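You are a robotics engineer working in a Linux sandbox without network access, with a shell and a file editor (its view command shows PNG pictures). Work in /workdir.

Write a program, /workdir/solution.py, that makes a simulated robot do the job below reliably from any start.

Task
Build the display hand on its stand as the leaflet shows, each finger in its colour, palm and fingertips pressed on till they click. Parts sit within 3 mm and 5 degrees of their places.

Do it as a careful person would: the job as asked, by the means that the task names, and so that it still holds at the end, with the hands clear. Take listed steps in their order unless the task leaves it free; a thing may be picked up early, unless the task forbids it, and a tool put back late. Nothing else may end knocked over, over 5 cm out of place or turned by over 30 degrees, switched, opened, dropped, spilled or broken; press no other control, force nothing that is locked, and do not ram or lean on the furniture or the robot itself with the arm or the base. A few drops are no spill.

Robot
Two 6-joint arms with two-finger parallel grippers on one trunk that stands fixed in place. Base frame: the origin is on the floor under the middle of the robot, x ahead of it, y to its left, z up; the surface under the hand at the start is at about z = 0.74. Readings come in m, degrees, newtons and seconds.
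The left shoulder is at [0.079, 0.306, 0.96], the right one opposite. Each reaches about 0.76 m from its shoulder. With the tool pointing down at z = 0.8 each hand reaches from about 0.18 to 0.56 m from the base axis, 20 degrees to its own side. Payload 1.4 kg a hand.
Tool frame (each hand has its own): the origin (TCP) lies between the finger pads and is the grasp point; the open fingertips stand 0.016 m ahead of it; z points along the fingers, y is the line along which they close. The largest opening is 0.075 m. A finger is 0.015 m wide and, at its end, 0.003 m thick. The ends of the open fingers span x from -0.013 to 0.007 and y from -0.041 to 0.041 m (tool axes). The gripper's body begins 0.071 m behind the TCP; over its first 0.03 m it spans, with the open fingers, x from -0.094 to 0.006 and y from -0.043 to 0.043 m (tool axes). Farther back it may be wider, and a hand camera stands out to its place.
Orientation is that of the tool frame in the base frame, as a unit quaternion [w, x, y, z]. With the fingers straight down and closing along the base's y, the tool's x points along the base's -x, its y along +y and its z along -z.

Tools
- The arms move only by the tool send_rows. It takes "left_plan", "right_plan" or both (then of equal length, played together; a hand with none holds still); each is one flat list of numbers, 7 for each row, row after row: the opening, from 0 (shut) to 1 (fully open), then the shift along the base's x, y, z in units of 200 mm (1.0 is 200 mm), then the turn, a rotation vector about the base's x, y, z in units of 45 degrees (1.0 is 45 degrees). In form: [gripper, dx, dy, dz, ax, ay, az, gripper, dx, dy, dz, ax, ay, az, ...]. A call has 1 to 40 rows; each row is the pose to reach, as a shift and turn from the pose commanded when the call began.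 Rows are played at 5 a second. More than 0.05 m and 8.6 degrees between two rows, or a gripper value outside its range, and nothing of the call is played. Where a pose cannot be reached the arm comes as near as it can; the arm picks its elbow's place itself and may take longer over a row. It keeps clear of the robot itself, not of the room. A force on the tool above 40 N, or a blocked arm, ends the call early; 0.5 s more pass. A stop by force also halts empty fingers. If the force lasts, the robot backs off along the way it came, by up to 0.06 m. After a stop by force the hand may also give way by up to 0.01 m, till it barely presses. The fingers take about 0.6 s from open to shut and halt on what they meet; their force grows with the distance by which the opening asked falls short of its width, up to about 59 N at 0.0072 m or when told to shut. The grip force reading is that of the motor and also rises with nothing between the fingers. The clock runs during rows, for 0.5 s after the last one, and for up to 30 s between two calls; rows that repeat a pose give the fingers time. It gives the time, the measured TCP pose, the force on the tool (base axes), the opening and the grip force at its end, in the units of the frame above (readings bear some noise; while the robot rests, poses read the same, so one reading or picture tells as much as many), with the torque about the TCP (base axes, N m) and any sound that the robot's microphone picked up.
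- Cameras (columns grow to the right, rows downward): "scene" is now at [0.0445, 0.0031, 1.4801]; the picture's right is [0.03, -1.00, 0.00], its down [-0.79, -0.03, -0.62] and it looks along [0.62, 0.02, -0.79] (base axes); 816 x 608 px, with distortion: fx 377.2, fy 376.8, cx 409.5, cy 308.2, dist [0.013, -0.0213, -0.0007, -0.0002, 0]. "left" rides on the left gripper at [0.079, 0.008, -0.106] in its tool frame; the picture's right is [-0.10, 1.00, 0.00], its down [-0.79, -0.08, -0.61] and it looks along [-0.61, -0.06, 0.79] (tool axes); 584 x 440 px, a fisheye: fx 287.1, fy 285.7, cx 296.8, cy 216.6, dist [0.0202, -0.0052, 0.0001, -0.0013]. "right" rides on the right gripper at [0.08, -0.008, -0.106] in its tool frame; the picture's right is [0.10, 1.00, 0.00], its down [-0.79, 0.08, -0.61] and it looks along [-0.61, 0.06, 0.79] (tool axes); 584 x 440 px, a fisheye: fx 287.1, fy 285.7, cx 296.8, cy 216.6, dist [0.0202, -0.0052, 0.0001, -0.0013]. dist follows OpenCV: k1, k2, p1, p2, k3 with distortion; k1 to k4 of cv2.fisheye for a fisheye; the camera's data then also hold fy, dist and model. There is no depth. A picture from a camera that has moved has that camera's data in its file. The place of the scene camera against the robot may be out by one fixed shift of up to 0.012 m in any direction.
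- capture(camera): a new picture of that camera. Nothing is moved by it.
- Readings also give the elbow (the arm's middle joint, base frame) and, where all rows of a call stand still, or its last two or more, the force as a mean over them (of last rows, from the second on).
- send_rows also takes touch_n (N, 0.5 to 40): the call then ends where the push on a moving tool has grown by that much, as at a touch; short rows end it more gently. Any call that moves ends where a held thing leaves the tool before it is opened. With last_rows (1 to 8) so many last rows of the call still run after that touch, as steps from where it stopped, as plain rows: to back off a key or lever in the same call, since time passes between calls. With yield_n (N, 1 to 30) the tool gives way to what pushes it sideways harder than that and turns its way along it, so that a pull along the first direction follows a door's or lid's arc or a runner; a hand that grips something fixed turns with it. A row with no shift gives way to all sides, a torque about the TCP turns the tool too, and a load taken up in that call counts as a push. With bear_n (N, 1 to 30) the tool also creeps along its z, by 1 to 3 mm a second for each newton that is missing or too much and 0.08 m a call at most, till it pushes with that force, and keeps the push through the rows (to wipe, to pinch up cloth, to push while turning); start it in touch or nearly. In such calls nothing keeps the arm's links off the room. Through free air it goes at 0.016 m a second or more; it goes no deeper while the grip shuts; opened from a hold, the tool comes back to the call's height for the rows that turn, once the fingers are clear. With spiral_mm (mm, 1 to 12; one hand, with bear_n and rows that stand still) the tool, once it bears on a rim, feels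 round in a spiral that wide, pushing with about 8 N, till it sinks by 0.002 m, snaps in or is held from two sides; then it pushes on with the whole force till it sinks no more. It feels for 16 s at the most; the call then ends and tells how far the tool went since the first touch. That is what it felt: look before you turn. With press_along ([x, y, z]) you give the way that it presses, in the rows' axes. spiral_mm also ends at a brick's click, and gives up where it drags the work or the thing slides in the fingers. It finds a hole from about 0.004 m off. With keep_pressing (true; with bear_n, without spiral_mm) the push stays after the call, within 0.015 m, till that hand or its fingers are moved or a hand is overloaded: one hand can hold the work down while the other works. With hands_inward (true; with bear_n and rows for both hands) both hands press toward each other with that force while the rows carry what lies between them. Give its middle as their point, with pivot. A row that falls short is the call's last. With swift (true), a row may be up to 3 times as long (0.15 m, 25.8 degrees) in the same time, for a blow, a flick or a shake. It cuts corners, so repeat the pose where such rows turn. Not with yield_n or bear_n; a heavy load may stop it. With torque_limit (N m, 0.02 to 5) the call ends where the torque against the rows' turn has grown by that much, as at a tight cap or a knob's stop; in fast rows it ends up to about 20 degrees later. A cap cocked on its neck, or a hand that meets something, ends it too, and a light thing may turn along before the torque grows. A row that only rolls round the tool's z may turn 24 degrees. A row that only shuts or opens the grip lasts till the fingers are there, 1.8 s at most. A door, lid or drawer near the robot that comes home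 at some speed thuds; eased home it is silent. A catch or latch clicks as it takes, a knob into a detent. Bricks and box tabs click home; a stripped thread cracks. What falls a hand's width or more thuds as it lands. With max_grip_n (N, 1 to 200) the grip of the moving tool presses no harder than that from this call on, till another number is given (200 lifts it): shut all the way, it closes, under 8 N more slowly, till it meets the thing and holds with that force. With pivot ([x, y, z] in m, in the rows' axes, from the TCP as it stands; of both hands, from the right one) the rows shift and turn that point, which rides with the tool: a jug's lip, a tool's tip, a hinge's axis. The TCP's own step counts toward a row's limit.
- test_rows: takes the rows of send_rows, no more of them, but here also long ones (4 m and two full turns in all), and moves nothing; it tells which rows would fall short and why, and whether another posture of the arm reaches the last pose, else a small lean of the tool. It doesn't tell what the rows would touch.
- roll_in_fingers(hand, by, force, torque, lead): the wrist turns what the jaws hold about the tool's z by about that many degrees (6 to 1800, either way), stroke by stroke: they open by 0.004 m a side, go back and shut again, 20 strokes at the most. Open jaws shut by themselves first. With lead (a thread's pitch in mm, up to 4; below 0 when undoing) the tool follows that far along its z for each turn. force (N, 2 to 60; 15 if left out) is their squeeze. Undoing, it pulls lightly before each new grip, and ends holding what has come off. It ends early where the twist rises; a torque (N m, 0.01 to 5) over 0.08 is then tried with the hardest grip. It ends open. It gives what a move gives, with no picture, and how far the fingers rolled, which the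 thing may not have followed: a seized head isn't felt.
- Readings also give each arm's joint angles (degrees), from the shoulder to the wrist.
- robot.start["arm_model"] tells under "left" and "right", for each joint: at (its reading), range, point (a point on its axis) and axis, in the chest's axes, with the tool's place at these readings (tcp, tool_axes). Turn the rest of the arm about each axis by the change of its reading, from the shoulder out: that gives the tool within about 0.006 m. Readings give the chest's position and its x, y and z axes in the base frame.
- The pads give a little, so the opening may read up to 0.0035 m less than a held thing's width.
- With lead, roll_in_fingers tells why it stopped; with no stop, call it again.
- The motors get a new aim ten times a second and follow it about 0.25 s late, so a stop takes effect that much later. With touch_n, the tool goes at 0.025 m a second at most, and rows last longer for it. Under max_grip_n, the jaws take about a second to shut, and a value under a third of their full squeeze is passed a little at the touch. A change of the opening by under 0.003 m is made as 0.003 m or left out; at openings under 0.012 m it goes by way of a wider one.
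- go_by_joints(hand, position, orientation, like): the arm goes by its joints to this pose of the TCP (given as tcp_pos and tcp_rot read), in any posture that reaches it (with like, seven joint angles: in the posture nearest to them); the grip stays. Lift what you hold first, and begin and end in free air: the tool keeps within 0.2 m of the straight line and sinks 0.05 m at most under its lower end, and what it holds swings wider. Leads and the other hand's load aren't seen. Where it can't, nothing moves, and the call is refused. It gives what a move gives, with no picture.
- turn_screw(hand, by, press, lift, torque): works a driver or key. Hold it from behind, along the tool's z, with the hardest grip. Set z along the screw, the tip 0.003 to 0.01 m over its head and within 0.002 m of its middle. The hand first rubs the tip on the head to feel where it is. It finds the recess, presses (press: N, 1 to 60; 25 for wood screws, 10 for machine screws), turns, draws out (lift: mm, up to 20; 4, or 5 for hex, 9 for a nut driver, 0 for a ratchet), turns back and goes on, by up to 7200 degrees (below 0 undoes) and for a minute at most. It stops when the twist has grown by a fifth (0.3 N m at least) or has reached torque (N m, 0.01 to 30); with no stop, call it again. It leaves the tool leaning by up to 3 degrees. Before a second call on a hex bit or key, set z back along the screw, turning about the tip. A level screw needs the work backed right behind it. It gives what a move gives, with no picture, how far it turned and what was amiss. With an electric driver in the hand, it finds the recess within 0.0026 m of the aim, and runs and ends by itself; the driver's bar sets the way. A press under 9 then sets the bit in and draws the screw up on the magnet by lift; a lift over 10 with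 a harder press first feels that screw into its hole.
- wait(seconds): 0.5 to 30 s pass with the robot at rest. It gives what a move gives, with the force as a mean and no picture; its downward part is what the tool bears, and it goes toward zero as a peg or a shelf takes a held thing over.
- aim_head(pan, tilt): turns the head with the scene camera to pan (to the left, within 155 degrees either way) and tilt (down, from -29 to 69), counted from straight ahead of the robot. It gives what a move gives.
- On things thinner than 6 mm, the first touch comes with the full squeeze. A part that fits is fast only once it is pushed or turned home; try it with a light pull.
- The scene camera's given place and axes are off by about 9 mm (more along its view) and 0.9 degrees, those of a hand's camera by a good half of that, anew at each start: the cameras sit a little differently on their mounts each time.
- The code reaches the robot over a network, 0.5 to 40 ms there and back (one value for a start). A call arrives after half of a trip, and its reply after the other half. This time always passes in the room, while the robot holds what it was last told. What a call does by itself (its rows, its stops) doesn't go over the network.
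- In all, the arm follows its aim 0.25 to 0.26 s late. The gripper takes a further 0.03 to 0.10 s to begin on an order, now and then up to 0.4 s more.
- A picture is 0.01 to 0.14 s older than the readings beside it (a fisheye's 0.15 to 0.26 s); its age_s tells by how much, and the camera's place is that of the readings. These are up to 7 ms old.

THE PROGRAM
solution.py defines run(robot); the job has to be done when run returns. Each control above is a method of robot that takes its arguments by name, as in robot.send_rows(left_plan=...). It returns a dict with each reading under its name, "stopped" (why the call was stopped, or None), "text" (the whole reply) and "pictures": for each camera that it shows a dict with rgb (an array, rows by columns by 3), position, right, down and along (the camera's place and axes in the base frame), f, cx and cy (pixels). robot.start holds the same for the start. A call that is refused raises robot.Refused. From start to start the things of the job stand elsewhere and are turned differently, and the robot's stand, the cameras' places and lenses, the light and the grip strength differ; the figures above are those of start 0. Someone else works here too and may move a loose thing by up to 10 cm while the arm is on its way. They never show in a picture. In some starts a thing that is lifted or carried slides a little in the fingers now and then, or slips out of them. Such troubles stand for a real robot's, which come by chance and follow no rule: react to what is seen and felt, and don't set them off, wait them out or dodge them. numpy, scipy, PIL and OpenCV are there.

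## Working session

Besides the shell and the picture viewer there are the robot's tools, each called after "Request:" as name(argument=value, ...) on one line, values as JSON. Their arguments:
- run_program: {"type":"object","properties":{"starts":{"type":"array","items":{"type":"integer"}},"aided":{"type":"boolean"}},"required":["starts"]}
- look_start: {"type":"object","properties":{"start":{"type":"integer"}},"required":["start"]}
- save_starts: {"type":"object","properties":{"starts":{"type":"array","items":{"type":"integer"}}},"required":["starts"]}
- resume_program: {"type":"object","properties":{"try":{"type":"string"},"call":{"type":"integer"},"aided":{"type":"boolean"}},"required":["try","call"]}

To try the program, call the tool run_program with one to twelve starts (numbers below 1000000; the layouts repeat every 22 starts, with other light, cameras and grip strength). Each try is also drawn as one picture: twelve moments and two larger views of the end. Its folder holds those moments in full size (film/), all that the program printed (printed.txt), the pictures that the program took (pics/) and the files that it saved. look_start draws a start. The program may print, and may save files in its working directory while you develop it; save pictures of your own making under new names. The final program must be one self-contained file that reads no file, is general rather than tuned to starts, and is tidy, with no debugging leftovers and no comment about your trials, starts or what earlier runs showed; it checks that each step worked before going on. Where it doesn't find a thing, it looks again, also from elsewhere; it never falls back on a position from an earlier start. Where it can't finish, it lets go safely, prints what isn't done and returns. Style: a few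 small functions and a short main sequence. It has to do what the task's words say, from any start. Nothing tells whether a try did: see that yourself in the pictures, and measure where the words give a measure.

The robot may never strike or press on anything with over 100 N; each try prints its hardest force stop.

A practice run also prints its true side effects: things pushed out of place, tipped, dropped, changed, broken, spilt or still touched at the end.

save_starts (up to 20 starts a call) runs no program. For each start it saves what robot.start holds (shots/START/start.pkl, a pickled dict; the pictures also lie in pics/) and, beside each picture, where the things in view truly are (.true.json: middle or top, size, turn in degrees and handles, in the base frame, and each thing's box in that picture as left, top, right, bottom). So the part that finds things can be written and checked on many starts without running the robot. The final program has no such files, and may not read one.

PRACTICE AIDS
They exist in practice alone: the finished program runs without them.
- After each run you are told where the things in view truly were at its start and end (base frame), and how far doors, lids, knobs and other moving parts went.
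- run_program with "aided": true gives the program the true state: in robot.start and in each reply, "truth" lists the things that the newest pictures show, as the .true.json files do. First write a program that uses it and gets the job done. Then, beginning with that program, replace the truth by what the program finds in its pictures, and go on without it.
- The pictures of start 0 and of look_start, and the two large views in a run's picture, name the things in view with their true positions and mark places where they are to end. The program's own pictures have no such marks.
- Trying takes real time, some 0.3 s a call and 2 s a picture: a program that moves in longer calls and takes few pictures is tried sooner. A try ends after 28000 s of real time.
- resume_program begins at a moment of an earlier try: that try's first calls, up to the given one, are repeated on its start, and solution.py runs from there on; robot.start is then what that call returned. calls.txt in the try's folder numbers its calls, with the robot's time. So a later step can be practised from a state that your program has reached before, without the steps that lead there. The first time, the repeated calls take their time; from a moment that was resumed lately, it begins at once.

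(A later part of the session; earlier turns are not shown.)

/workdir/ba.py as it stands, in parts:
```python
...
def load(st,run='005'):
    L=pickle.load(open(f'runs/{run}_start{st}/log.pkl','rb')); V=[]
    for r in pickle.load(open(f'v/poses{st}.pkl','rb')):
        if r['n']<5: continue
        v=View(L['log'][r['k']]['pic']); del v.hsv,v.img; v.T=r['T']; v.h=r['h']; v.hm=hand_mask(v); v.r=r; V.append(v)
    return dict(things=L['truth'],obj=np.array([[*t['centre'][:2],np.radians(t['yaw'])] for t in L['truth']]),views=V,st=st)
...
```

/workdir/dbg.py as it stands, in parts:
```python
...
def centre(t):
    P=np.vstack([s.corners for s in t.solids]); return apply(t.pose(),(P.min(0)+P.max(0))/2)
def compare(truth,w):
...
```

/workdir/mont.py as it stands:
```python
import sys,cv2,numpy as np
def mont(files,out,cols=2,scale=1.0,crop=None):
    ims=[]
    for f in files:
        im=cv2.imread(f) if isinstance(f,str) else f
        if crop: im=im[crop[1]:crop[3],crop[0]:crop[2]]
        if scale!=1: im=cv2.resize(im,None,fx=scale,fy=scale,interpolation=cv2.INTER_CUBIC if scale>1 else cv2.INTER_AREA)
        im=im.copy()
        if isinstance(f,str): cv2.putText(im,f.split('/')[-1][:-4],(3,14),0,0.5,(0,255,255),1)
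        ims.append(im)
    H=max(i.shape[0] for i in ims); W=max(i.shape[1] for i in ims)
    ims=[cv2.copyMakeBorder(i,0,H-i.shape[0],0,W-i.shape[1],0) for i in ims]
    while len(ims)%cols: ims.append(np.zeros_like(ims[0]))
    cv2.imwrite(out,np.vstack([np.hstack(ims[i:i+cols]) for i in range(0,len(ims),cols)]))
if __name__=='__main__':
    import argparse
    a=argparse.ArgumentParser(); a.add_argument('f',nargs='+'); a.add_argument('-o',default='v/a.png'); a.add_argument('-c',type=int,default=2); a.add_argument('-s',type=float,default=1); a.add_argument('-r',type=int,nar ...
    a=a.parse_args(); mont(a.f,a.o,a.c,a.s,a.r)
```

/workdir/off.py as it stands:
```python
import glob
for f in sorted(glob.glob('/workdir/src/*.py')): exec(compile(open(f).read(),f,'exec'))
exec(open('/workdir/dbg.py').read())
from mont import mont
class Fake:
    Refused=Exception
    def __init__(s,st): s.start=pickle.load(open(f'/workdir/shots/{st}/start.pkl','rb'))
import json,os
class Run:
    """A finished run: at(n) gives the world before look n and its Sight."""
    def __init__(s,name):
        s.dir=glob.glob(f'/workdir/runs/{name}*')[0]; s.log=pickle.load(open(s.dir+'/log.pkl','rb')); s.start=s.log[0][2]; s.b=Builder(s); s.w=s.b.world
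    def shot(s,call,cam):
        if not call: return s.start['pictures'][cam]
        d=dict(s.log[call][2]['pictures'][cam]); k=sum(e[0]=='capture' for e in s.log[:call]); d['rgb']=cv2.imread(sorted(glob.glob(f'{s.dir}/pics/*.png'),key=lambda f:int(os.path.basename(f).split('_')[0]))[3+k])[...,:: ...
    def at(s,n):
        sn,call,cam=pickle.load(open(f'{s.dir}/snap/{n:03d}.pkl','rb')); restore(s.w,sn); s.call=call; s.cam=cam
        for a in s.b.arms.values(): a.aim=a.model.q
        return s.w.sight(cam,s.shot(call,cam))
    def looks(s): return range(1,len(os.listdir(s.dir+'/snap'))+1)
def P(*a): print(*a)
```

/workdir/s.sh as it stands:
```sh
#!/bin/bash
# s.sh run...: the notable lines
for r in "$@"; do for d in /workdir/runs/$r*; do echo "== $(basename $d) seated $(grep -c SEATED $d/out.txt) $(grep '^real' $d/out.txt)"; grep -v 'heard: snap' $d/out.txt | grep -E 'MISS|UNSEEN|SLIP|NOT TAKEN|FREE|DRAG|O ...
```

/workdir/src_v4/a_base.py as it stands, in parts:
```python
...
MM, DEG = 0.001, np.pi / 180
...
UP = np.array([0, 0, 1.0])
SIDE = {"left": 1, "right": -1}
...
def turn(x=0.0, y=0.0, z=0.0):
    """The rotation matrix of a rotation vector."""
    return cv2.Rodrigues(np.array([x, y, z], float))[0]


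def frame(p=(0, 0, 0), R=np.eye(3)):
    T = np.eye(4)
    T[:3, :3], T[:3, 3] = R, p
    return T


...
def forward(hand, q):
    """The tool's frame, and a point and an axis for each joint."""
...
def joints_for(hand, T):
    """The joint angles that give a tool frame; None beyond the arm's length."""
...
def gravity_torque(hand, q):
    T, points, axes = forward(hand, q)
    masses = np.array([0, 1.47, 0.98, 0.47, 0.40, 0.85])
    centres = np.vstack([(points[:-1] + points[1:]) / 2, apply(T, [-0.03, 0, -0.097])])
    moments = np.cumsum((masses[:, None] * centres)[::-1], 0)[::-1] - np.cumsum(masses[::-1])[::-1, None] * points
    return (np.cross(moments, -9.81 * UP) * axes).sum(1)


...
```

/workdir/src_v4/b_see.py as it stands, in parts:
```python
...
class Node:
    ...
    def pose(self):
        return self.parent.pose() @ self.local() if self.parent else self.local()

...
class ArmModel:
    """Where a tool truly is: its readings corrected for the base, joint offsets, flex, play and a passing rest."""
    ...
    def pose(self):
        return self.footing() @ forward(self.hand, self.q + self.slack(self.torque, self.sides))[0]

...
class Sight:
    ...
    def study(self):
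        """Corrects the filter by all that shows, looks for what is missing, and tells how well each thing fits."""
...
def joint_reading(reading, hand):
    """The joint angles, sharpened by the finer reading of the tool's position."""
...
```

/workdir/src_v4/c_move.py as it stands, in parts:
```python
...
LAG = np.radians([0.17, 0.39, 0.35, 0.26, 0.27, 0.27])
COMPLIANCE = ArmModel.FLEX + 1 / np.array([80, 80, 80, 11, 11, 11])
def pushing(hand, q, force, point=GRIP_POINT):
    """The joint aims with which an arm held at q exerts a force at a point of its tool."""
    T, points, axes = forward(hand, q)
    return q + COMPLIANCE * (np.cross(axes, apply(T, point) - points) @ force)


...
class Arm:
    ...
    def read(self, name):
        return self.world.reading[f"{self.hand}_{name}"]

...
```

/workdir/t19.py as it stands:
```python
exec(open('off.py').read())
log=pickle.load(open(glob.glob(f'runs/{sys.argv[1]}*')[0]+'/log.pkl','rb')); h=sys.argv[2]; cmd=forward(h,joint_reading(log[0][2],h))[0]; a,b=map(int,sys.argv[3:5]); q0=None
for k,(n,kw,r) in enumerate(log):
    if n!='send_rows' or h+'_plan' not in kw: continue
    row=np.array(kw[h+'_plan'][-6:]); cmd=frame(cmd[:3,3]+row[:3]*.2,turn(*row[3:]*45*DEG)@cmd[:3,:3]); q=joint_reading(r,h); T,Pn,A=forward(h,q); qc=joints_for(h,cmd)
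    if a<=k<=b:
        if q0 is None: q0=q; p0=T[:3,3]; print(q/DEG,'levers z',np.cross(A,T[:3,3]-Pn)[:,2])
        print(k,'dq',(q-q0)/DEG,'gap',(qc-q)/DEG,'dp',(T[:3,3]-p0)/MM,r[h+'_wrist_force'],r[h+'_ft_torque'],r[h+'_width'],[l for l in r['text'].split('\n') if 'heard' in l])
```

View /workdir/v/a.png

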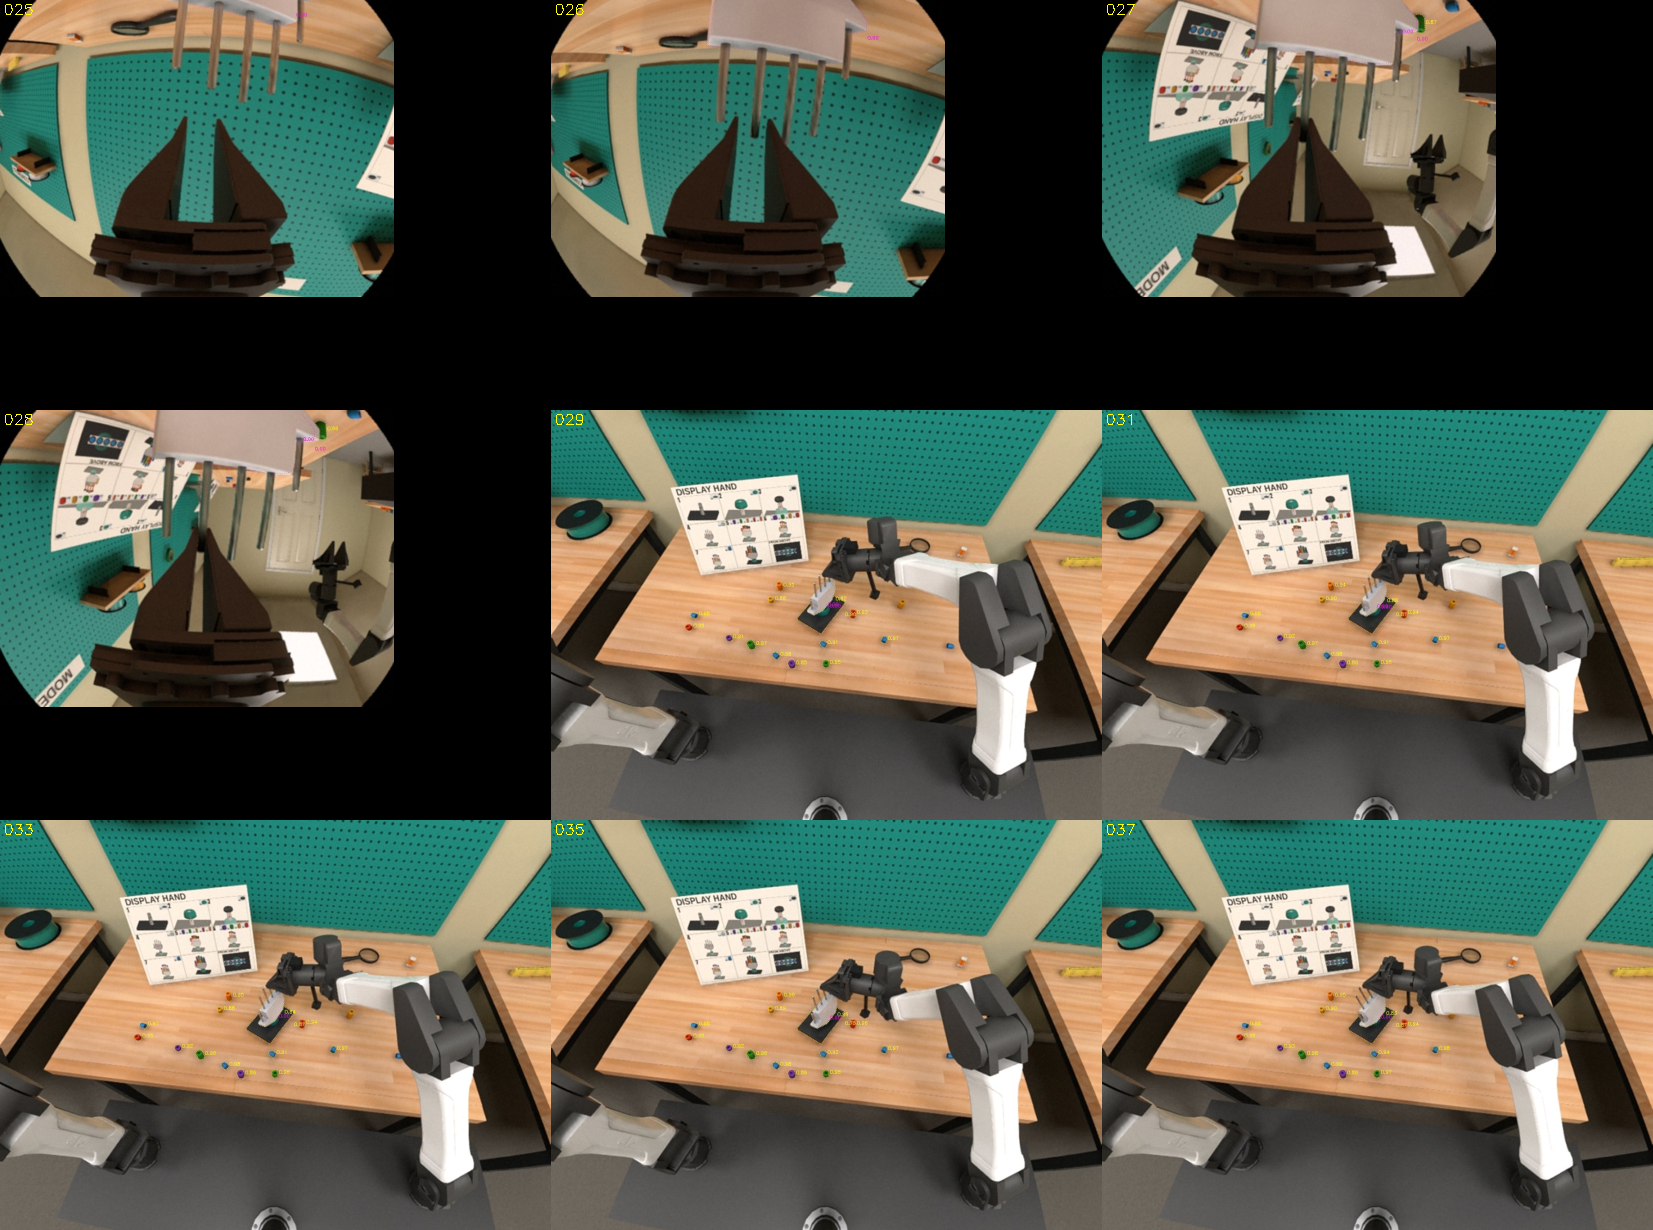

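```bash
cd /workdir; cat > t49.py <<'E'
exec(open('off.py').read())
R=Run(sys.argv[1]); a,b=map(int,sys.argv[2:4])
for n in range(a,b+1):
    s=R.at(n); s.study(); t=R.w.things['palm']
    tr=[x for x in R.log[R.call][2].get('truth',[]) if x['name']=='palm']
    _,G=compare(R.log[0][2]['truth'],Run0.w) if 0 else (0,0)
    print(n,R.call,R.cam,'est',centre(t)*1000,'foot',t.pose()[:3,3]*1000,'tilt %.1f'%(np.arccos(t.pose()[2,2].clip(-1,1))/DEG),'|',*[(np.array(x['centre'])*1000,x['tilt'],x['foot_top_z']) for x in tr], 'stand',R.w.things['stand'].pose()[:2,3]*1000)
E
OMP_NUM_THREADS=1 python3 t49.py 029_start5 24 35;  OMP_NUM_THREADS=1 python3 t49.py 029_start19 39 45; OMP_NUM_THREADS=1 python3 t19.py 029_start16 right 86 94 | cut -c1-170;  OMP_NUM_THREADS=1 python3 t19.py 029_start19 right 109 117 | cut -c1-170
```

```text
24 75 right est [697.97 -24.72 809.19] foot [690.9  -35.02 740.19] tilt 0.0 | (array([693., -26., 809.]), 0, [0.74, 0.879]) stand [517.05  83.55]
25 77 right est [697.97 -24.72 809.19] foot [690.9  -35.02 740.19] tilt 0.0 | (array([693., -26., 809.]), 0, [0.74, 0.879]) stand [517.05  83.55]
26 79 right est [697.97 -24.72 809.19] foot [690.9  -35.02 740.19] tilt 0.0 | (array([693., -26., 809.]), 0, [0.74, 0.879]) stand [517.05  83.55]
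27 85 right est [499.14  80.46 881.43] foot [508.07  71.34 812.47] tilt 3.4 | (array([494.,  77., 881.]), 4, [0.81, 0.953]) stand [517.05  83.54]
28 87 right est [499.5   83.75 879.1 ] foot [507.72  76.37 809.86] tilt 2.7 | (array([494.,  78., 879.]), 5, [0.807, 0.951]) stand [517.07  83.54]
29 88 scene est [497.66  80.96 878.85] foot [503.71  70.77 809.74] tilt 5.5 | (array([494.,  78., 879.]), 5, [0.807, 0.951]) stand [517.08  83.42]
30 93 right est [503.26  88.62 868.91] foot [512.24  81.28 799.75] tilt 2.5 | (array([498.,  79., 869.]), 9, [0.798, 0.939]) stand [517.08  83.42]
31 94 scene est [500.94  81.19 870.34] foot [507.13  66.54 802.04] tilt 8.7 | (array([498.,  79., 869.]), 9, [0.798, 0.939]) stand [517.1   83.38]
32 98 right est [503.11  92.81 866.4 ] foot [512.71  80.66 798.01] tilt 5.9 | (array([498.,  83., 865.]), 14, [0.791, 0.939]) stand [517.11  83.39]
33 99 scene est [501.25  84.28 867.97] foot [509.01  63.72 801.38] tilt 13.3 | (array([498.,  83., 865.]), 14, [0.791, 0.939]) stand [517.13  83.39]
34 112 right est [499.5   86.43 864.66] foot [505.49  77.51 795.37] tilt 4.9 | (array([495.,  76., 862.]), 13, [0.791, 0.933]) stand [517.13  83.39]
35 113 scene est [496.72  76.54 866.68] foot [499.91  58.1  799.1 ] tilt 12.6 | (array([495.,  76., 862.]), 13, [0.791, 0.933]) stand [517.16  83.41]
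39 130 left est [518.62 129.89 885.38] foot [513.87 120.76 816.01] tilt 4.1 | (array([526., 126., 885.]), 4, [0.814, 0.956]) stand [528.45 113.78]
40 132 left est [523.03 130.33 883.65] foot [520.18 119.17 814.48] tilt 1.9 | (array([528., 127., 884.]), 4, [0.814, 0.954]) stand [528.45 113.78]
41 133 scene est [519.95 129.85 882.97] foot [514.29 118.17 814.06] tilt 4.0 | (array([528., 127., 884.]), 4, [0.814, 0.954]) stand [528.5 113.8]
42 138 left est [532.98 124.54 880.9 ] foot [527.81 114.37 811.71] tilt 3.8 | (array([534., 123., 882.]), 10, [0.812, 0.953]) stand [528.5 113.8]
43 139 scene est [532.98 124.56 880.9 ] foot [527.8  114.42 811.71] tilt 3.8 | (array([534., 123., 882.]), 10, [0.812, 0.953]) stand [528.54 113.81]
44 148 left est [515.97 129.15 864.67] foot [508.58 120.23 795.51] tilt 5.9 | (array([513., 127., 867.]), 15, [0.795, 0.938]) stand [528.54 113.81]
45 149 scene est [515.96 129.15 864.68] foot [508.58 120.24 795.52] tilt 5.9 | (array([513., 127., 867.]), 15, [0.795, 0.938]) stand [528.57 113.8 ]
[17.03 59.78 51.16 13.67 -8.   -2.6 ] levers z [ 0.   -0.65 -0.42 -0.17 -0.01  0.  ]
86 dq [0. 0. 0. 0. 0. 0.] gap [ 0.18 -1.43  1.17 -0.75  0.31  0.27] dp [0. 0. 0.] [6.0, 1.6, 0.1] [-0.01, 0.04, -0.02] 0.0198 []
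88 dq [ 0.   -2.34  0.52 -0.7  -0.8  -0.1 ] gap [ 0.1  -0.42  0.19 -0.32 -0.24  0.27] dp [ 1.66  2.88 25.13] [0.1, 0.5, -0.2] [0.0, 0.02, -0.04] 0.0198 []
89 dq [-0.03 -2.17  2.94 -2.97 -0.79 -0.1 ] gap [ 0.1  -0.43 -0.25  0.13 -0.15  0.16] dp [ 0.03  1.93 12.01] [3.1, 2.0, -0.2] [0.02, 0.06, -0.01] 0.0198 []
90 dq [-0.09 -2.45  1.5  -2.21 -0.8  -0.  ] gap [ 0.11  0.03  0.26  0.08 -0.08  0.43] dp [ 3.04  2.27 23.63] [-2.8, -1.7, 0.1] [0.0, -0.06, -0.01] 0.0198 []
91 dq [-0.22 -2.09  3.04 -3.47 -1.1   0.5 ] gap [ 0.2  -0.34  0.01  0.28  0.25  0.46] dp [ 1.16  1.33 12.1 ] [-6.6, -1.8, 0.4] [-0.03, -0.08, -0.01] 0.0198 []
92 dq [-0.15 -2.17  3.12 -3.49 -0.99  0.5 ] gap [ 0.13 -0.26 -0.07  0.31  0.14  0.46] dp [ 0.89  1.82 12.42] [0.5, 0.4, 0.8] [0.01, 0.0, -0.02] 0.0198 []
93 dq [-0.21 -3.88 -5.29  5.41 -1.1   0.6 ] gap [ 0.14  0.2  -0.07  0.67  0.21  0.33] dp [ 2.4   1.91 67.3 ] [-4.0, -0.8, 0.4] [0.0, -0.09, 0.02] 0.0198 []
[ 15.12  57.93  55.08  19.37 -25.89 -22.8 ] levers z [ 0.   -0.62 -0.39 -0.14 -0.04 -0.  ]
109 dq [0. 0. 0. 0. 0. 0.] gap [-0.02 -0.71  1.05 -0.63 -0.22 -0.09] dp [0. 0. 0.] [4.1, 1.1, 0.3] [0.01, 0.04, 0.0] 0.0197 []
111 dq [-0.04 -0.29 -2.48  2.52  0.01 -0.1 ] gap [ 0.02 -0.13  0.13  0.17 -0.14  0.05] dp [ 1.92  0.03 13.9 ] [-7.6, -1.5, -0.4] [-0.01, -0.04, -0.03] 0.0197 []
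112 dq [ 0.01 -0.15 -2.16  2.15  0.    0.1 ] gap [-0.04 -0.21  1.07 -0.54 -0.08  0.31] dp [ 1.42  0.59 11.05] [1.3, 1.5, 0.2] [-0.02, 0.01, 0.02] 0.0197 []
113 dq [-0.08 -0.02 -0.97  1.83 -0.01  0.11] gap [ 0.07 -0.24  0.16  0.01 -0.03  0.18] dp [-1.83 -1.29  2.28] [9.6, 2.7, 0.3] [-0.04, 0.02, 0.02] 0.0197 []
114 dq [ 0.01 -0.18 -1.18  2.11 -0.    0.6 ] gap [-0.05  0.03 -1.11  0.48 -0.03 -0.05] dp [-2.29 -0.1   4.81] [-1.0, 1.1, -0.3] [-0.01, -0.02, 0.02] 0.0197 []
115 dq [ 0.01 -0.19 -1.18  2.11 -0.    0.6 ] gap [-0.05  0.04 -1.11  0.47 -0.03 -0.05] dp [-2.28 -0.1   4.9 ] [-0.9, -0.2, -0.6] [0.02, -0.02, 0.01] 0.0197 []
116 dq [-0.08 -1.7  -9.3  11.69 -0.01  0.5 ] gap [-0.    0.06 -0.28  0.04 -0.05  0.02] dp [-3.21 -1.42 53.19] [-2.9, -1.2, -1.1] [0.01, -0.05, 0.0] 0.0197 []
```

```bash
cd /workdir; cat > t50.py <<'E'
exec(open('off.py').read())
import re
rows=[]
for d in sorted(glob.glob('runs/029_*')+glob.glob('runs/023_*')):
    log=pickle.load(open(d+'/log.pkl','rb')); txt=open(d+'/out.txt').read().split('\n')
    marks=[(int(re.findall(r'call (\d+)',l)[-1]),l.split()[1]) for l in txt if l.startswith('MOVE')]
    for h in SIDE:
        cmd=forward(h,joint_reading(log[0][2],h))[0]; qp=joint_reading(log[0][2],h); last=None
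        for k,(n,kw,r) in enumerate(log):
            if n!='send_rows' or h+'_plan' not in kw: continue
            row=np.array(kw[h+'_plan'][-6:]); cmd=frame(cmd[:3,3]+row[:3]*.2,turn(*row[3:]*45*DEG)@cmd[:3,:3]); q=joint_reading(r,h)
            if r['stopped']: cmd=forward(h,q)[0]; qp=q; continue
            qc=joints_for(h,cmd); what=[m[1] for m in marks if m[0]<k][-1:] or ['']
            plan_=np.reshape(kw[h+'_plan'],(-1,7)); still=len(plan_)>1 and np.allclose(plan_[-1],plan_[-2])
            held=plan_[-1,0]==0 and r[h+'_width']>.003
            if qc is not None and still: rows.append((d[5:],h,k,what[0] if held else '',q,qc-q,q-qp,gravity_torque(h,q)))
            qp=q
pickle.dump(rows,open('gaps.pkl','wb'))
for name in('palm','cuff','wrist','long'):
    A=[];B=[]
    for d,h,k,w,q,g,dq,tq in rows:
        if w==name and abs(dq).max()>20*DEG:
            A.append((pushing(h,q,UP)-q)[1:5]); B.append((g-LAG*np.sign(dq))[1:5])
    A=np.array(A);B=np.array(B); print(name,len(A),'weight by joint',(A*B).sum(0)/(A*A).sum(0))
for j in (1,2,3,4):
    X=np.array([(abs(tq[j]),abs(g[j])/DEG,abs(dq[j])/DEG,g[j]*np.sign(dq[j])/DEG) for d,h,k,w,q,g,dq,tq in rows if w==''])
    ed=np.percentile(X[:,0],[0,25,50,75,90,100])
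    for a,b in zip(ed,ed[1:]):
        m=(X[:,0]>=a)&(X[:,0]<=b); st=m&(X[:,2]<.1); mv=m&(X[:,2]>.5)
        print(j,'tq %.1f-%.1f'%(a,b),'stuck gap',np.percentile(X[st,1],[50,90,98]),'moved gap',np.percentile(X[mv,3],[5,25,50,75,95]))
E
OMP_NUM_THREADS=1 python3 t50.py; python3 mont.py runs/029_start16/see/0{29,30,31,32}.jpg runs/029_start19/see/03[57].jpg -c 3 -s 0.5 -o v/a.png
```

```text
palm 34 weight by joint [ 1.75 -1.64  3.63  2.37]
cuff 18 weight by joint [-0.64  1.3  -1.37 -0.43]
wrist 16 weight by joint [-1.14  0.82 -0.3  -0.55]
long 81 weight by joint [-1.42  1.18  0.03 -0.25]
1 tq 1.8-7.6 stuck gap [0.28 1.07 2.23] moved gap [-0.65  0.07  0.27  0.5   1.05]
1 tq 7.6-10.2 stuck gap [0.27 0.73 3.53] moved gap [-0.59  0.11  0.3   0.53  1.22]
1 tq 10.2-12.4 stuck gap [0.33 0.69 1.36] moved gap [-0.63  0.19  0.38  0.58  1.32]
1 tq 12.4-13.7 stuck gap [0.22 0.94 1.62] moved gap [-0.46  0.21  0.44  0.72  1.24]
1 tq 13.7-15.8 stuck gap [0.23 1.11 1.9 ] moved gap [-1.51  0.19  0.43  0.75  1.26]
2 tq 2.0-4.6 stuck gap [0.16 0.61 1.75] moved gap [-0.54 -0.03  0.22  0.45  1.1 ]
2 tq 4.6-5.4 stuck gap [0.22 0.93 1.8 ] moved gap [-0.81 -0.03  0.25  0.51  1.42]
2 tq 5.4-5.9 stuck gap [0.17 0.67 1.49] moved gap [-0.75 -0.05  0.25  0.52  1.21]
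2 tq 5.9-6.2 stuck gap [0.24 0.73 1.63] moved gap [-0.91 -0.07  0.29  0.68  1.58]
2 tq 6.2-7.0 stuck gap [0.32 1.39 5.36] moved gap [-1.39 -0.1   0.38  0.73  1.56]
3 tq 0.0-0.2 stuck gap [0.36 1.39 3.3 ] moved gap [-0.76 -0.04  0.21  0.47  1.64]
3 tq 0.2-0.5 stuck gap [0.35 1.46 2.95] moved gap [-0.5  -0.    0.19  0.41  1.02]
3 tq 0.5-0.8 stuck gap [0.25 1.32 4.07] moved gap [-0.58 -0.01  0.28  0.57  1.08]
3 tq 0.8-1.1 stuck gap [0.31 1.54 3.16] moved gap [-0.77  0.01  0.31  0.57  1.97]
3 tq 1.1-1.6 stuck gap [0.51 1.29 3.79] moved gap [-1.54 -0.1   0.36  0.7   1.55]
4 tq 0.0-0.0 stuck gap [0.11 0.41 1.52] moved gap [-0.3  -0.02  0.16  0.28  0.59]
4 tq 0.0-0.0 stuck gap [0.12 0.42 1.63] moved gap [-0.17  0.05  0.15  0.24  0.68]
4 tq 0.0-0.1 stuck gap [0.15 0.44 1.41] moved gap [-0.2   0.06  0.19  0.33  1.03]
4 tq 0.1-0.2 stuck gap [0.18 0.54 2.65] moved gap [-0.37  0.08  0.21  0.37  1.85]
4 tq 0.2-0.6 stuck gap [0.19 0.83 2.56] moved gap [-2.55  0.06  0.26  0.47  1.17]
```

View /workdir/v/a.png

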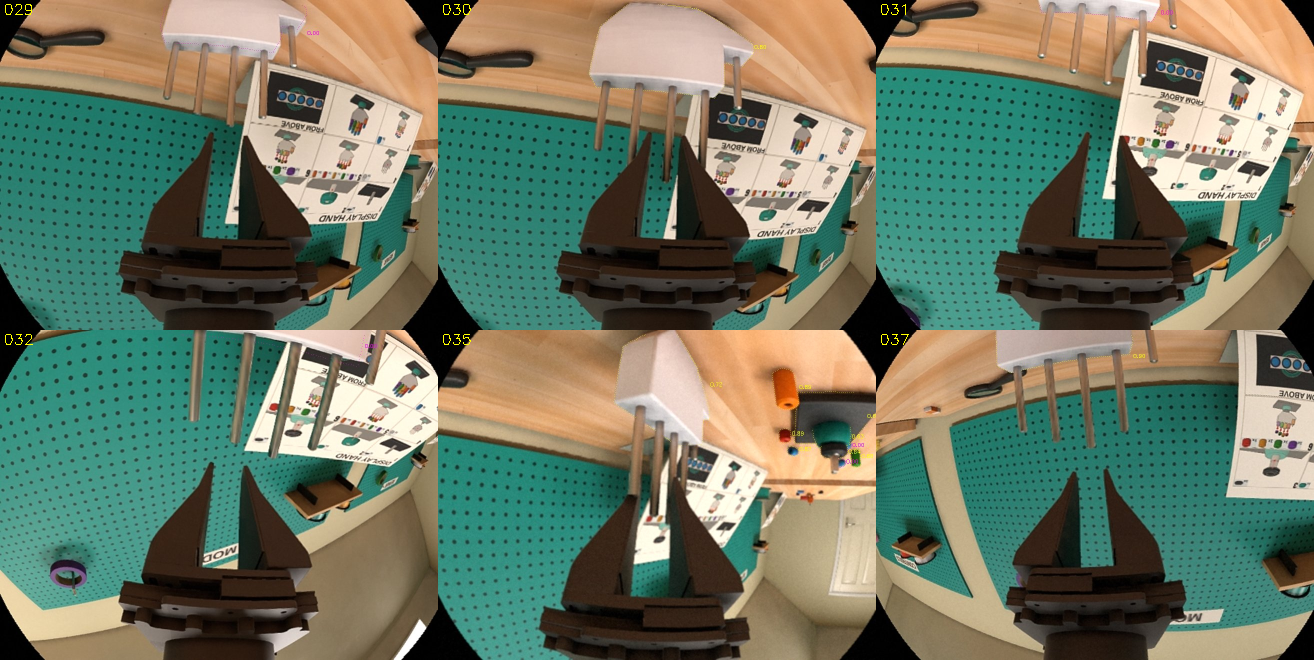

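```bash
cd /workdir; cat > t51.py <<'E'
exec(open('off.py').read())
rows=pickle.load(open('gaps.pkl','rb'))
for name in('palm','cuff','wrist','long',''):
    X=[]
    for d,h,k,w,q,g,dq,tq in rows:
        if w==name and abs(dq).max()>20*DEG:
            T=forward(h,q)[0]; dz=(forward(h,q+g-LAG*np.sign(dq))[0]-T)[2,3]; c=(forward(h,q+(pushing(h,q,UP)-q)*(1-ArmModel.FLEX/COMPLIANCE))[0]-T)[2,3]; X.append((c/MM,dz/MM,(g-LAG*np.sign(dq))[3]/DEG,(pushing(h,q,UP)-q)[3]/DEG))
    X=np.array(X); print(name,len(X),'median W',np.median(X[:,1]/X[:,0]),'mean dz',X[:,1].mean(), 'sd',X[:,1].std())
    if name=='palm': print(X[X[:,0].argsort()].T.round(1))
E
OMP_NUM_THREADS=1 python3 t51.py
```

```text
palm 34 median W 1.216790753849545 mean dz 12.40205959934485 sd 14.106489496783855
[[  2.9   3.1   3.2   3.9   4.3   4.4   4.4   4.4   4.4   4.6   4.7   4.9   5.1   5.2   6.5   7.8   8.    8.1   8.2   8.3   8.4   8.4   8.6   8.7   9.    9.4   9.4  11.1  11.1  11.1  11.2  11.2
   11.4  12.8]
 [  5.3   1.2   0.1   2.2   5.4   1.7   4.5   0.1  -0.3   0.6   6.3   3.5   6.9   7.5   2.4  25.    7.6   4.6   3.4  25.1  20.1  22.4   3.3  10.2 -17.5  20.6  22.9  37.8  37.6  43.6  38.8   9.8
   25.7  33.5]
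 [  0.2  -0.3   0.2  -0.   -0.4  -0.3   0.1  -0.7  -0.3  -0.7   0.5  -1.3   0.4  -0.6  -0.6  -5.   -1.5  -0.7  -0.7  -6.1  -5.8  -5.9  -1.4  -1.6  -0.6  -3.5  -5.4  -7.7  -7.8  -7.5  -7.6  -1.7
   -7.4  -5.8]
 [ -0.4  -0.1  -0.1  -0.2  -0.6  -0.3  -0.3  -0.4  -0.4  -0.4  -0.4  -0.8  -0.4  -0.9  -0.7  -1.   -0.8  -0.9  -0.9  -1.2  -1.2  -1.2  -1.1  -1.2  -1.   -0.9  -1.   -1.3  -1.3  -1.3  -1.3  -1.3
   -1.1  -1.4]]
cuff 18 median W -0.518723634503812 mean dz -1.0731725317056104 sd 2.777295605711679
wrist 16 median W -0.6357703745470104 mean dz -2.7420632968285856 sd 3.1236013807337963
long 81 median W -0.5139721600313635 mean dz -2.355432859367597 sd 3.748280621553551
 877 median W 0.14230435153510262 mean dz 1.2014633666246795 sd 4.670681728315772
```

```bash
cd /workdir; OMP_NUM_THREADS=1 python3 t19.py 029_start5 right 76 87 | cut -c1-190;  OMP_NUM_THREADS=1 python3 t19.py 029_start16 right 95 104 | cut -c1-190; OMP_NUM_THREADS=1 python3 t19.py 029_start19 left 120 132 | cut -c1-190
```

```text
[31.37 62.61 50.32  8.92 45.51 22.3 ] levers z [ 0.   -0.63 -0.4  -0.15  0.06 -0.  ]
76 dq [0. 0. 0. 0. 0. 0.] gap [ 0.15  0.95 -1.02  0.51  0.21  0.08] dp [0. 0. 0.] [-2.1, -1.3, 0.3] [0.0, 0.0, 0.02] 0.0198 []
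78 dq [ 0.57  2.5   3.53 -6.76  0.35 -0.18] gap [ 0.15  0.83 -0.21 -0.41  0.09 -0.26] dp [ -1.54   5.7  -33.98] [-1.7, -1.4, 1.5] [-0.05, 0.06, 0.0] 0.0198 []
80 dq [ 0.65  2.69  4.75 -9.23  0.47  0.71] gap [ 0.02  0.29  0.42 -0.3  -0.06  0.12] dp [ -0.67   7.45 -37.8 ] [0.7, 0.0, 0.7] [-0.04, -0.01, 0.04] 0.0198 []
81 dq [ 0.56  2.6   4.78 -9.42  0.88  0.71] gap [ 0.1   0.23  0.29 -0.62  0.25  0.1 ] dp [  0.07   5.65 -36.1 ] [6.2, 2.9, -0.9] [-0.04, 0.04, 0.01] 0.0198 []
82 dq [ 0.63  2.69  4.71 -9.4   1.    0.5 ] gap [ 0.04  0.14  0.36 -0.64  0.13  0.31] dp [ -0.27   5.9  -36.61] [-2.2, 0.7, 0.7] [-0.03, 0.04, 0.05] 0.0053 []
83 dq [ 0.5  -0.59  1.79 -1.52  0.69  0.5 ] gap [ 0.1  -0.67 -0.94 -0.55  0.41  0.28] dp [-3.35  3.08 -1.29] [-0.1, 0.2, -1.8] [-0.01, -0.03, -0.02] 0.005 []
84 dq [ -4.74 -23.08  33.08  -8.72 -93.81 -46.3 ] gap [ 0.04  0.01 -0.65 -0.95 -0.21  0.04] dp [-154.65  106.83   39.12] [-3.2, -1.2, -0.8] [-0.08, -0.03, -0.03] 0.005 []
86 dq [ -4.53 -23.12  35.35 -13.43 -93.61 -43.3 ] gap [ 0.15 -0.56 -0.38 -1.81 -0.69 -0.05] dp [-155.54  109.83   36.19] [1.1, 0.3, -0.8] [-0.11, 0.02, -0.02] 0.005 []
[ 12.99  52.7   93.35 -61.9  -14.29   2.6 ] levers z [ 0.   -0.63 -0.42 -0.24  0.    0.  ]
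95 dq [0. 0. 0. 0. 0. 0.] gap [-0.05 -0.99  1.26 -0.45 -0.11  0.44] dp [0. 0. 0.] [3.6, 0.9, -1.1] [-0.03, 0.02, -0.02] 0.0198 []
97 dq [ 0.21  5.58 -0.48 -6.3   0.49  0.1 ] gap [-0.13  0.38 -0.21 -0.65  0.02  0.36] dp [ -0.94   0.91 -32.01] [-0.9, -0.4, 2.5] [-0.04, 0.12, 0.03] 0.0198 []
99 dq [ 0.1   5.57 -0.53 -6.41  0.38  0.1 ] gap [-0.02  0.39 -0.16 -0.55  0.12  0.36] dp [ -0.52   0.05 -31.13] [-1.6, -0.2, 0.7] [0.0, -0.09, 0.02] 0.005 []
100 dq [ 0.03 -0.51  0.54  0.9   0.28  0.2 ] gap [-0.   -1.29  0.31 -1.11  0.16  0.26] dp [-1.61 -0.69 -2.11] [-0.2, -0.4, -1.9] [-0.02, -0.03, -0.03] 0.005 []
101 dq [ 38.52 -14.47  14.14   3.61  41.68   1.11] gap [ 0.19 -0.11 -0.49 -1.42  0.41  0.01] dp [-199.43  231.09   34.41] [-2.3, -1.3, -0.1] [0.01, -0.01, -0.01] 0.005 []
103 dq [ 38.66 -13.29  13.75   1.81  42.1    0.3 ] gap [ 0.18 -0.12 -0.88 -2.99  0.31  0.24] dp [-198.23  232.44   32.3 ] [-2.5, -2.1, -0.3] [-0.06, 0.1, 0.0] 0.005 []
[-36.11  60.55  55.27  -4.43 -24.68 -11.01] levers z [-0.   -0.67 -0.44 -0.2  -0.02 -0.  ]
120 dq [0. 0. 0. 0. 0. 0.] gap [ 0.    0.63 -1.23  0.58 -0.32  0.04] dp [0. 0. 0.] [-1.1, -0.2, 0.8] [0.08, 0.05, 0.01] 0.0195 []
122 dq [ 0.55  2.65  3.32 -6.97 -0.03  0.21] gap [ 0.03  0.67 -0.52 -0.06 -0.27 -0.03] dp [  4.29   5.32 -32.73] [-4.6, 1.8, 0.5] [0.03, 0.0, -0.03] 0.0195 []
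124 dq [ 0.49  2.76  3.1  -7.59  0.29  0.2 ] gap [ 0.04  0.31 -0.1  -0.4   0.21  0.01] dp [  5.25   2.77 -30.32] [-2.3, 2.2, 0.0] [0.01, 0.03, 0.01] 0.0195 []
125 dq [ 0.47  2.83  2.93 -7.37  0.28 -0.89] gap [ 0.01  0.14  0.11  0.07 -0.01 -0.23] dp [  5.06   1.72 -30.45] [-3.0, 2.1, 0.4] [0.0, 0.0, 0.0] 0.0195 []
126 dq [ 0.45  2.82  3.   -7.28  0.27 -0.79] gap [-0.    0.11 -0.    0.42 -0.15 -0.21] dp [  4.59   1.82 -31.25] [-0.7, -0.1, 0.6] [-0.02, -0.02, 0.0] 0.0195 []
127 dq [ 0.53  2.81  3.03 -7.26  0.26 -0.89] gap [-0.08  0.12 -0.03  0.39 -0.14 -0.11] dp [  4.97   2.68 -31.36] [-1.1, 1.3, -0.1] [0.05, 0.02, -0.04] 0.005 []
128 dq [ 0.52 -0.1  -0.18  0.52  0.29 -0.8 ] gap [-0.04 -1.01 -0.71 -0.8  -0.13 -0.19] dp [2.54 4.36 0.7 ] [-0.3, 1.2, -1.7] [-0.01, -0.03, 0.02] 0.0048 []
129 dq [  8.63 -47.55  66.72 -17.07   2.27   1.31] gap [ 0.16 -0.69  0.04 -1.82 -0.21  0.16] dp [-136.69  183.21   41.36] [2.1, -1.4, -0.9] [0.02, -0.02, 0.05] 0.0048 []
131 dq [  9.06 -47.07  68.14 -20.66   2.16   0.31] gap [ 0.02  0.68  0.14 -2.88 -0.16 -0.47] dp [-134.06  185.58   39.55] [-1.3, 0.6, 2.2] [0.1, 0.21, -0.03] 0.0048 []
```

```bash
cd /workdir; N=26 W=140 ./s.sh 029_start0 029_start7 029_start20 029_start15 029_start17 029_start18 029_start1/
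```

```text
== 029_start0 seated 0 real 157 in calls 25 calls 21 looks 9
FREE fingertip 4 [0.59 -0.03 0.75] call 20
END ['cuff', 'wrist ring', 'palm', 'long orange segment', 'long red segment', 'short red segment', 'long yellow segment', 'short yellow segm
Stopped: the fingertip 4 can't be reached. Not fitted: cuff, wrist ring, palm, long orange segment, long red segment, long yellow segment, long green segment, long purple segment, short red segment, short yellow segment, short green segment, short purple segment, fingertip, fingertip, fingertip, fingertip, fingertip.
== 029_start7 seated 17 real 1373 in calls 744 calls 619 looks 179
MOVE fingertip 2 l-90 stop[0.45 0.29]lying cost 0.3 0.3 h 0 from [0.51 0.13] call 20
 NOW fingertip 2 [0.44 0.29 0.75] [-1. 0. 0.] 
FREE fingertip 5 [0.21 -0.1 0.75] call 34
DRAG fingertip 5 left [0.21 -0.1 0.75] call 34
 NOW [0.22 -0.09 0.75] False
FREE fingertip 5 [0.22 -0.09 0.75] call 40
DRAG fingertip 5 left [0.22 -0.09 0.75] call 40
 NOW [0.25 -0.08 0.75] False
MOVE fingertip 5 r-90 stop[0.44 -0.33]lying cost 1.5 0.3 h 0 from [0.25 -0.08] call 46
 NOW fingertip 5 [0.42 -0.33 0.75] [-1. 0. 0.] 
 ! 404 stopped in row 13 (left hand): the arm was blocked; the commanded pose is now the measured one ["left hand out of reach, approached a
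 MISS (0, 0) [-6.54 -1.63 4.36] [-15.6, 10.9, 16.7]
 MISS (0, 0) [0.78 -1.91 6.28] [-5.6, 5.5, 9.7]
 ! 450 stopped in row 10 (left hand): the arm was blocked; the commanded pose is now the measured one []
 MISS (0, 2.5) [0.39 -2.74 5.] [-2.8, 3.6, 8.7]
 ! 504 stopped in row 3 (left hand): the force on the tool passed its limit at 40 N (the readings are from after the stop); the commanded po
 NOT TAKEN width 0.0162
 NOW fingertip 2 [0.44 0.28 0.75] [-1. -0.01 0.] 
MOVE fingertip 4 r-90 stop[0.29 0.01]lying cost 0.3 4.0 h 0 from [0.31 -0.31] call 535
 NOW fingertip 4 [0.29 -0. 0.75] [0.02 -1. 0.] 
MOVE fingertip 2 l-90 stop[0.34 0.17]lying cost 0.3 4.2 h 0 from [0.44 0.28] call 573
 NOW fingertip 2 [0.33 0.18 0.75] [0.02 1. 0.] 
== 029_start20 seated 17 real 1747 in calls 986 calls 721 looks 203
MOVE short red segment l0 stop[0.32 0.15]up cost 0.1 3.2 h 0 from [0.49 0.34] call 212
 NOW short red segment [0.32 0.15 0.75] [0. 0. 1.] 
MOVE fingertip 4 r-50 stop[0.35 -0.38]up cost 0.9 4.1 h 0 from [0.29 0.24] call 319
 NOW fingertip 4 [0.35 -0.38 0.75] [0. 0. 1.] 
MOVE fingertip 1 r90 stop[0.28 0.07]lying cost 0.3 4.0 h 0 from [0.29 -0.23] call 378
 NOW fingertip 1 [0.29 0.07 0.75] [1. -0.01 0.] 
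 MISS (0, 0) [-3.42 1.92 9.95] [-3.1, 3.8, -0.2]
 ! 427 stopped in row 14 (left hand): the arm was blocked; the commanded pose is now the measured one []
 MISS (0, 0) [0.08 -3.57 2.69] [-7.5, 7.2, 3.9]
 MISS (0, 2.5) [2.28 1.26 4.29] [0.2, -1.9, 5.2]
 ! 470 stopped in row 11 (left hand): the arm was blocked; the commanded pose is now the measured one []
 MISS (0, -2.5) [2.19 1.43 3.52] [-3.0, 3.5, 1.2]
MOVE fingertip 3 l-90 stop[0.44 0.29]lying cost 0.3 4.2 h 0 from [0.38 0.08] call 479
 NOW fingertip 3 [0.44 0.3 0.75] [-0.02 1. 0.] 
 ! 517 stopped in row 12 (left hand): the arm was blocked; the commanded pose is now the measured one []
 MISS (0, 0) [0.6 -0.14 2.96] [-1.7, 1.9, 1.9]
 ! 541 stopped in row 11 (left hand): the arm was blocked; the commanded pose is now the measured one []
 MISS (0, 0) [1.48 0.74 4.88] [-1.6, 3.4, 2.7]
 ! 565 stopped in row 11 (left hand): the arm was blocked; the commanded pose is now the measured one []
 MISS (0, 2.5) [0.01 -0.36 3.77] [-1.9, 2.3, 2.3]
 ! 583 stopped in row 11 (left hand): the arm was blocked; the commanded pose is now the measured one []
 MISS (0, -2.5) [0.16 0.23 3.56] [-1.6, 3.3, 3.2]
 ! 604 stopped in row 11 (left hand): the arm was blocked; the commanded pose is now the measured one []
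 MISS (2.5, 0) [0.96 0.01 4.23] [-2.6, 3.1, 2.4]
 MISS (-2.5, 0) [0.56 -0.66 5.55] [-2.0, 1.6, 4.9]
 NOW fingertip 3 [0.43 0.3 0.75] [0.02 1. 0.] 
== 029_start15 seated 17 real 1146 in calls 550 calls 497 looks 146
FREE fingertip 5 [0.64 0.12 0.75] call 20
DRAG fingertip 5 left [0.64 0.12 0.75] call 20
 NOW [0.62 0.14 0.75] False
 NOT TAKEN width 0.0051
 NOW long red segment [0.55 -0.1 0.76] [0. 0. 1.] 
 NOT TAKEN width 0.0192
 NOW long green segment [0.38 0.26 0.76] [0. 0. 1.] 
 NOT TAKEN width 0.0192
 NOW long green segment [0.38 0.26 0.76] [0. 0. 1.] 
MOVE fingertip 3 r-80 stop[0.34 0.1]lying cost 0.5 4.2 h 0 from [0.54 -0.16] call 404
 NOW fingertip 3 [0.35 0.09 0.75] [0.7 -0.71 0.] 
MOVE fingertip 2 r110 stop[0.34 0.08]lying cost 0.7 4.4 h 0 from [0.55 -0.05] call 442
 NOW fingertip 2 [0.35 0.09 0.75] [0.71 0.7 0.] 
== 029_start17 seated 17 real 1122 in calls 559 calls 455 looks 141
MOVE fingertip 1 l-90 stop[0.3 -0.01]lying cost 0.4 4.0 h 0 from [0.37 -0.03] call 382
 NOW fingertip 1 [0.3 0. 0.75] [-0.01 1. 0.] 
MOVE fingertip 3 l100 stop[0.32 0.18]lying cost 0.4 4.4 h 0 from [0.49 0.18] call 420
 NOW fingertip 3 [0.33 0.18 0.75] [1. -0.01 0.] 
== 029_start18 seated 17 real 1092 in calls 524 calls 465 looks 148
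MOVE fingertip 3 r-70 stop[0.39 0.08]lying cost 0.6 0.6 h 0 from [0.54 -0.05] call 20
 NOW fingertip 3 [0.38 0.07 0.75] [-0.71 -0.71 0.] 
 NOT TAKEN width 0.0163
 NOW cuff [0.39 0.14 0.75] [0. 0. 1.] 
 NOT TAKEN width 0.0175
 NOW fingertip 2 [0.53 -0.2 0.75] [0.82 0.58 0.] 
MOVE fingertip 2 r100 stop[0.41 -0.22]lying cost 0.4 4.1 h 0 from [0.53 -0.2] call 390
 NOW fingertip 2 [0.43 -0.23 0.75] [1. -0.02 0.] 
MOVE fingertip 4 l115/120 stop[0.34 -0.01]lying cost 0.9 5.0 h 0 from [0.58 0.17] call 423
 NOW fingertip 4 [0.33 0. 0.75] [-0.73 0.68 0.] 
== calls.txt seated  
== film seated  
== film.png seated  
== log.pkl seated  
== out.txt seated  
== pics seated  
== printed.txt seated  
== see seated  
== snap seated  
== solution.py seated  grep: /workdir/runs/029_start1/calls.txt/out.txt: Not a directory
grep: /workdir/runs/029_start1/calls.txt/out.txt: Not a directory
grep: /workdir/runs/029_start1/calls.txt/out.txt: Not a directory
grep: /workdir/runs/029_start1/calls.txt/printed.txt: Not a directory
grep: /workdir/runs/029_start1/film/out.txt: No such file or directory
grep: /workdir/runs/029_start1/film/out.txt: No such file or directory
grep: /workdir/runs/029_start1/film/out.txt: No such file or directory
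grep: /workdir/runs/029_start1/film/printed.txt: No such file or directory
grep: /workdir/runs/029_start1/film.png/out.txt: Not a directory
grep: /workdir/runs/029_start1/film.png/out.txt: Not a directory
grep: /workdir/runs/029_start1/film.png/out.txt: Not a directory
grep: /workdir/runs/029_start1/film.png/printed.txt: Not a directory
grep: /workdir/runs/029_start1/log.pkl/out.txt: Not a directory
grep: /workdir/runs/029_start1/log.pkl/out.txt: Not a directory
grep: /workdir/runs/029_start1/log.pkl/out.txt: Not a directory
grep: /workdir/runs/029_start1/log.pkl/printed.txt: Not a directory
grep: /workdir/runs/029_start1/out.txt/out.txt: Not a directory
grep: /workdir/runs/029_start1/out.txt/out.txt: Not a directory
grep: /workdir/runs/029_start1/out.txt/out.txt: Not a directory
grep: /workdir/runs/029_start1/out.txt/printed.txt: Not a directory
grep: /workdir/runs/029_start1/pics/out.txt: No such file or directory
grep: /workdir/runs/029_start1/pics/out.txt: No such file or directory
grep: /workdir/runs/029_start1/pics/out.txt: No such file or directory
grep: /workdir/runs/029_start1/pics/printed.txt: No such file or directory
grep: /workdir/runs/029_start1/printed.txt/out.txt: Not a directory
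grep: /workdir/runs/029_start1/printed.txt/out.txt: Not a directory
grep: /workdir/runs/029_start1/printed.txt/out.txt: Not a directory
grep: /workdir/runs/029_start1/printed.txt/printed.txt: Not a directory
grep: /workdir/runs/029_start1/see/out.txt: No such file or directory
grep: /workdir/runs/029_start1/see/out.txt: No such file or directory
grep: /workdir/runs/029_start1/see/out.txt: No such file or directory
grep: /workdir/runs/029_start1/see/printed.txt: No such file or directory
grep: /workdir/runs/029_start1/snap/out.txt: No such file or directory
grep: /workdir/runs/029_start1/snap/out.txt: No such file or directory
grep: /workdir/runs/029_start1/snap/out.txt: No such file or directory
grep: /workdir/runs/029_start1/snap/printed.txt: No such file or directory
grep: /workdir/runs/029_start1/solution.py/out.txt: Not a directory
grep: /workdir/runs/029_start1/solution.py/out.txt: Not a directory
grep: /workdir/runs/029_start1/solution.py/out.txt: Not a directory
grep: /workdir/runs/029_start1/solution.py/printed.txt: Not a directory
```

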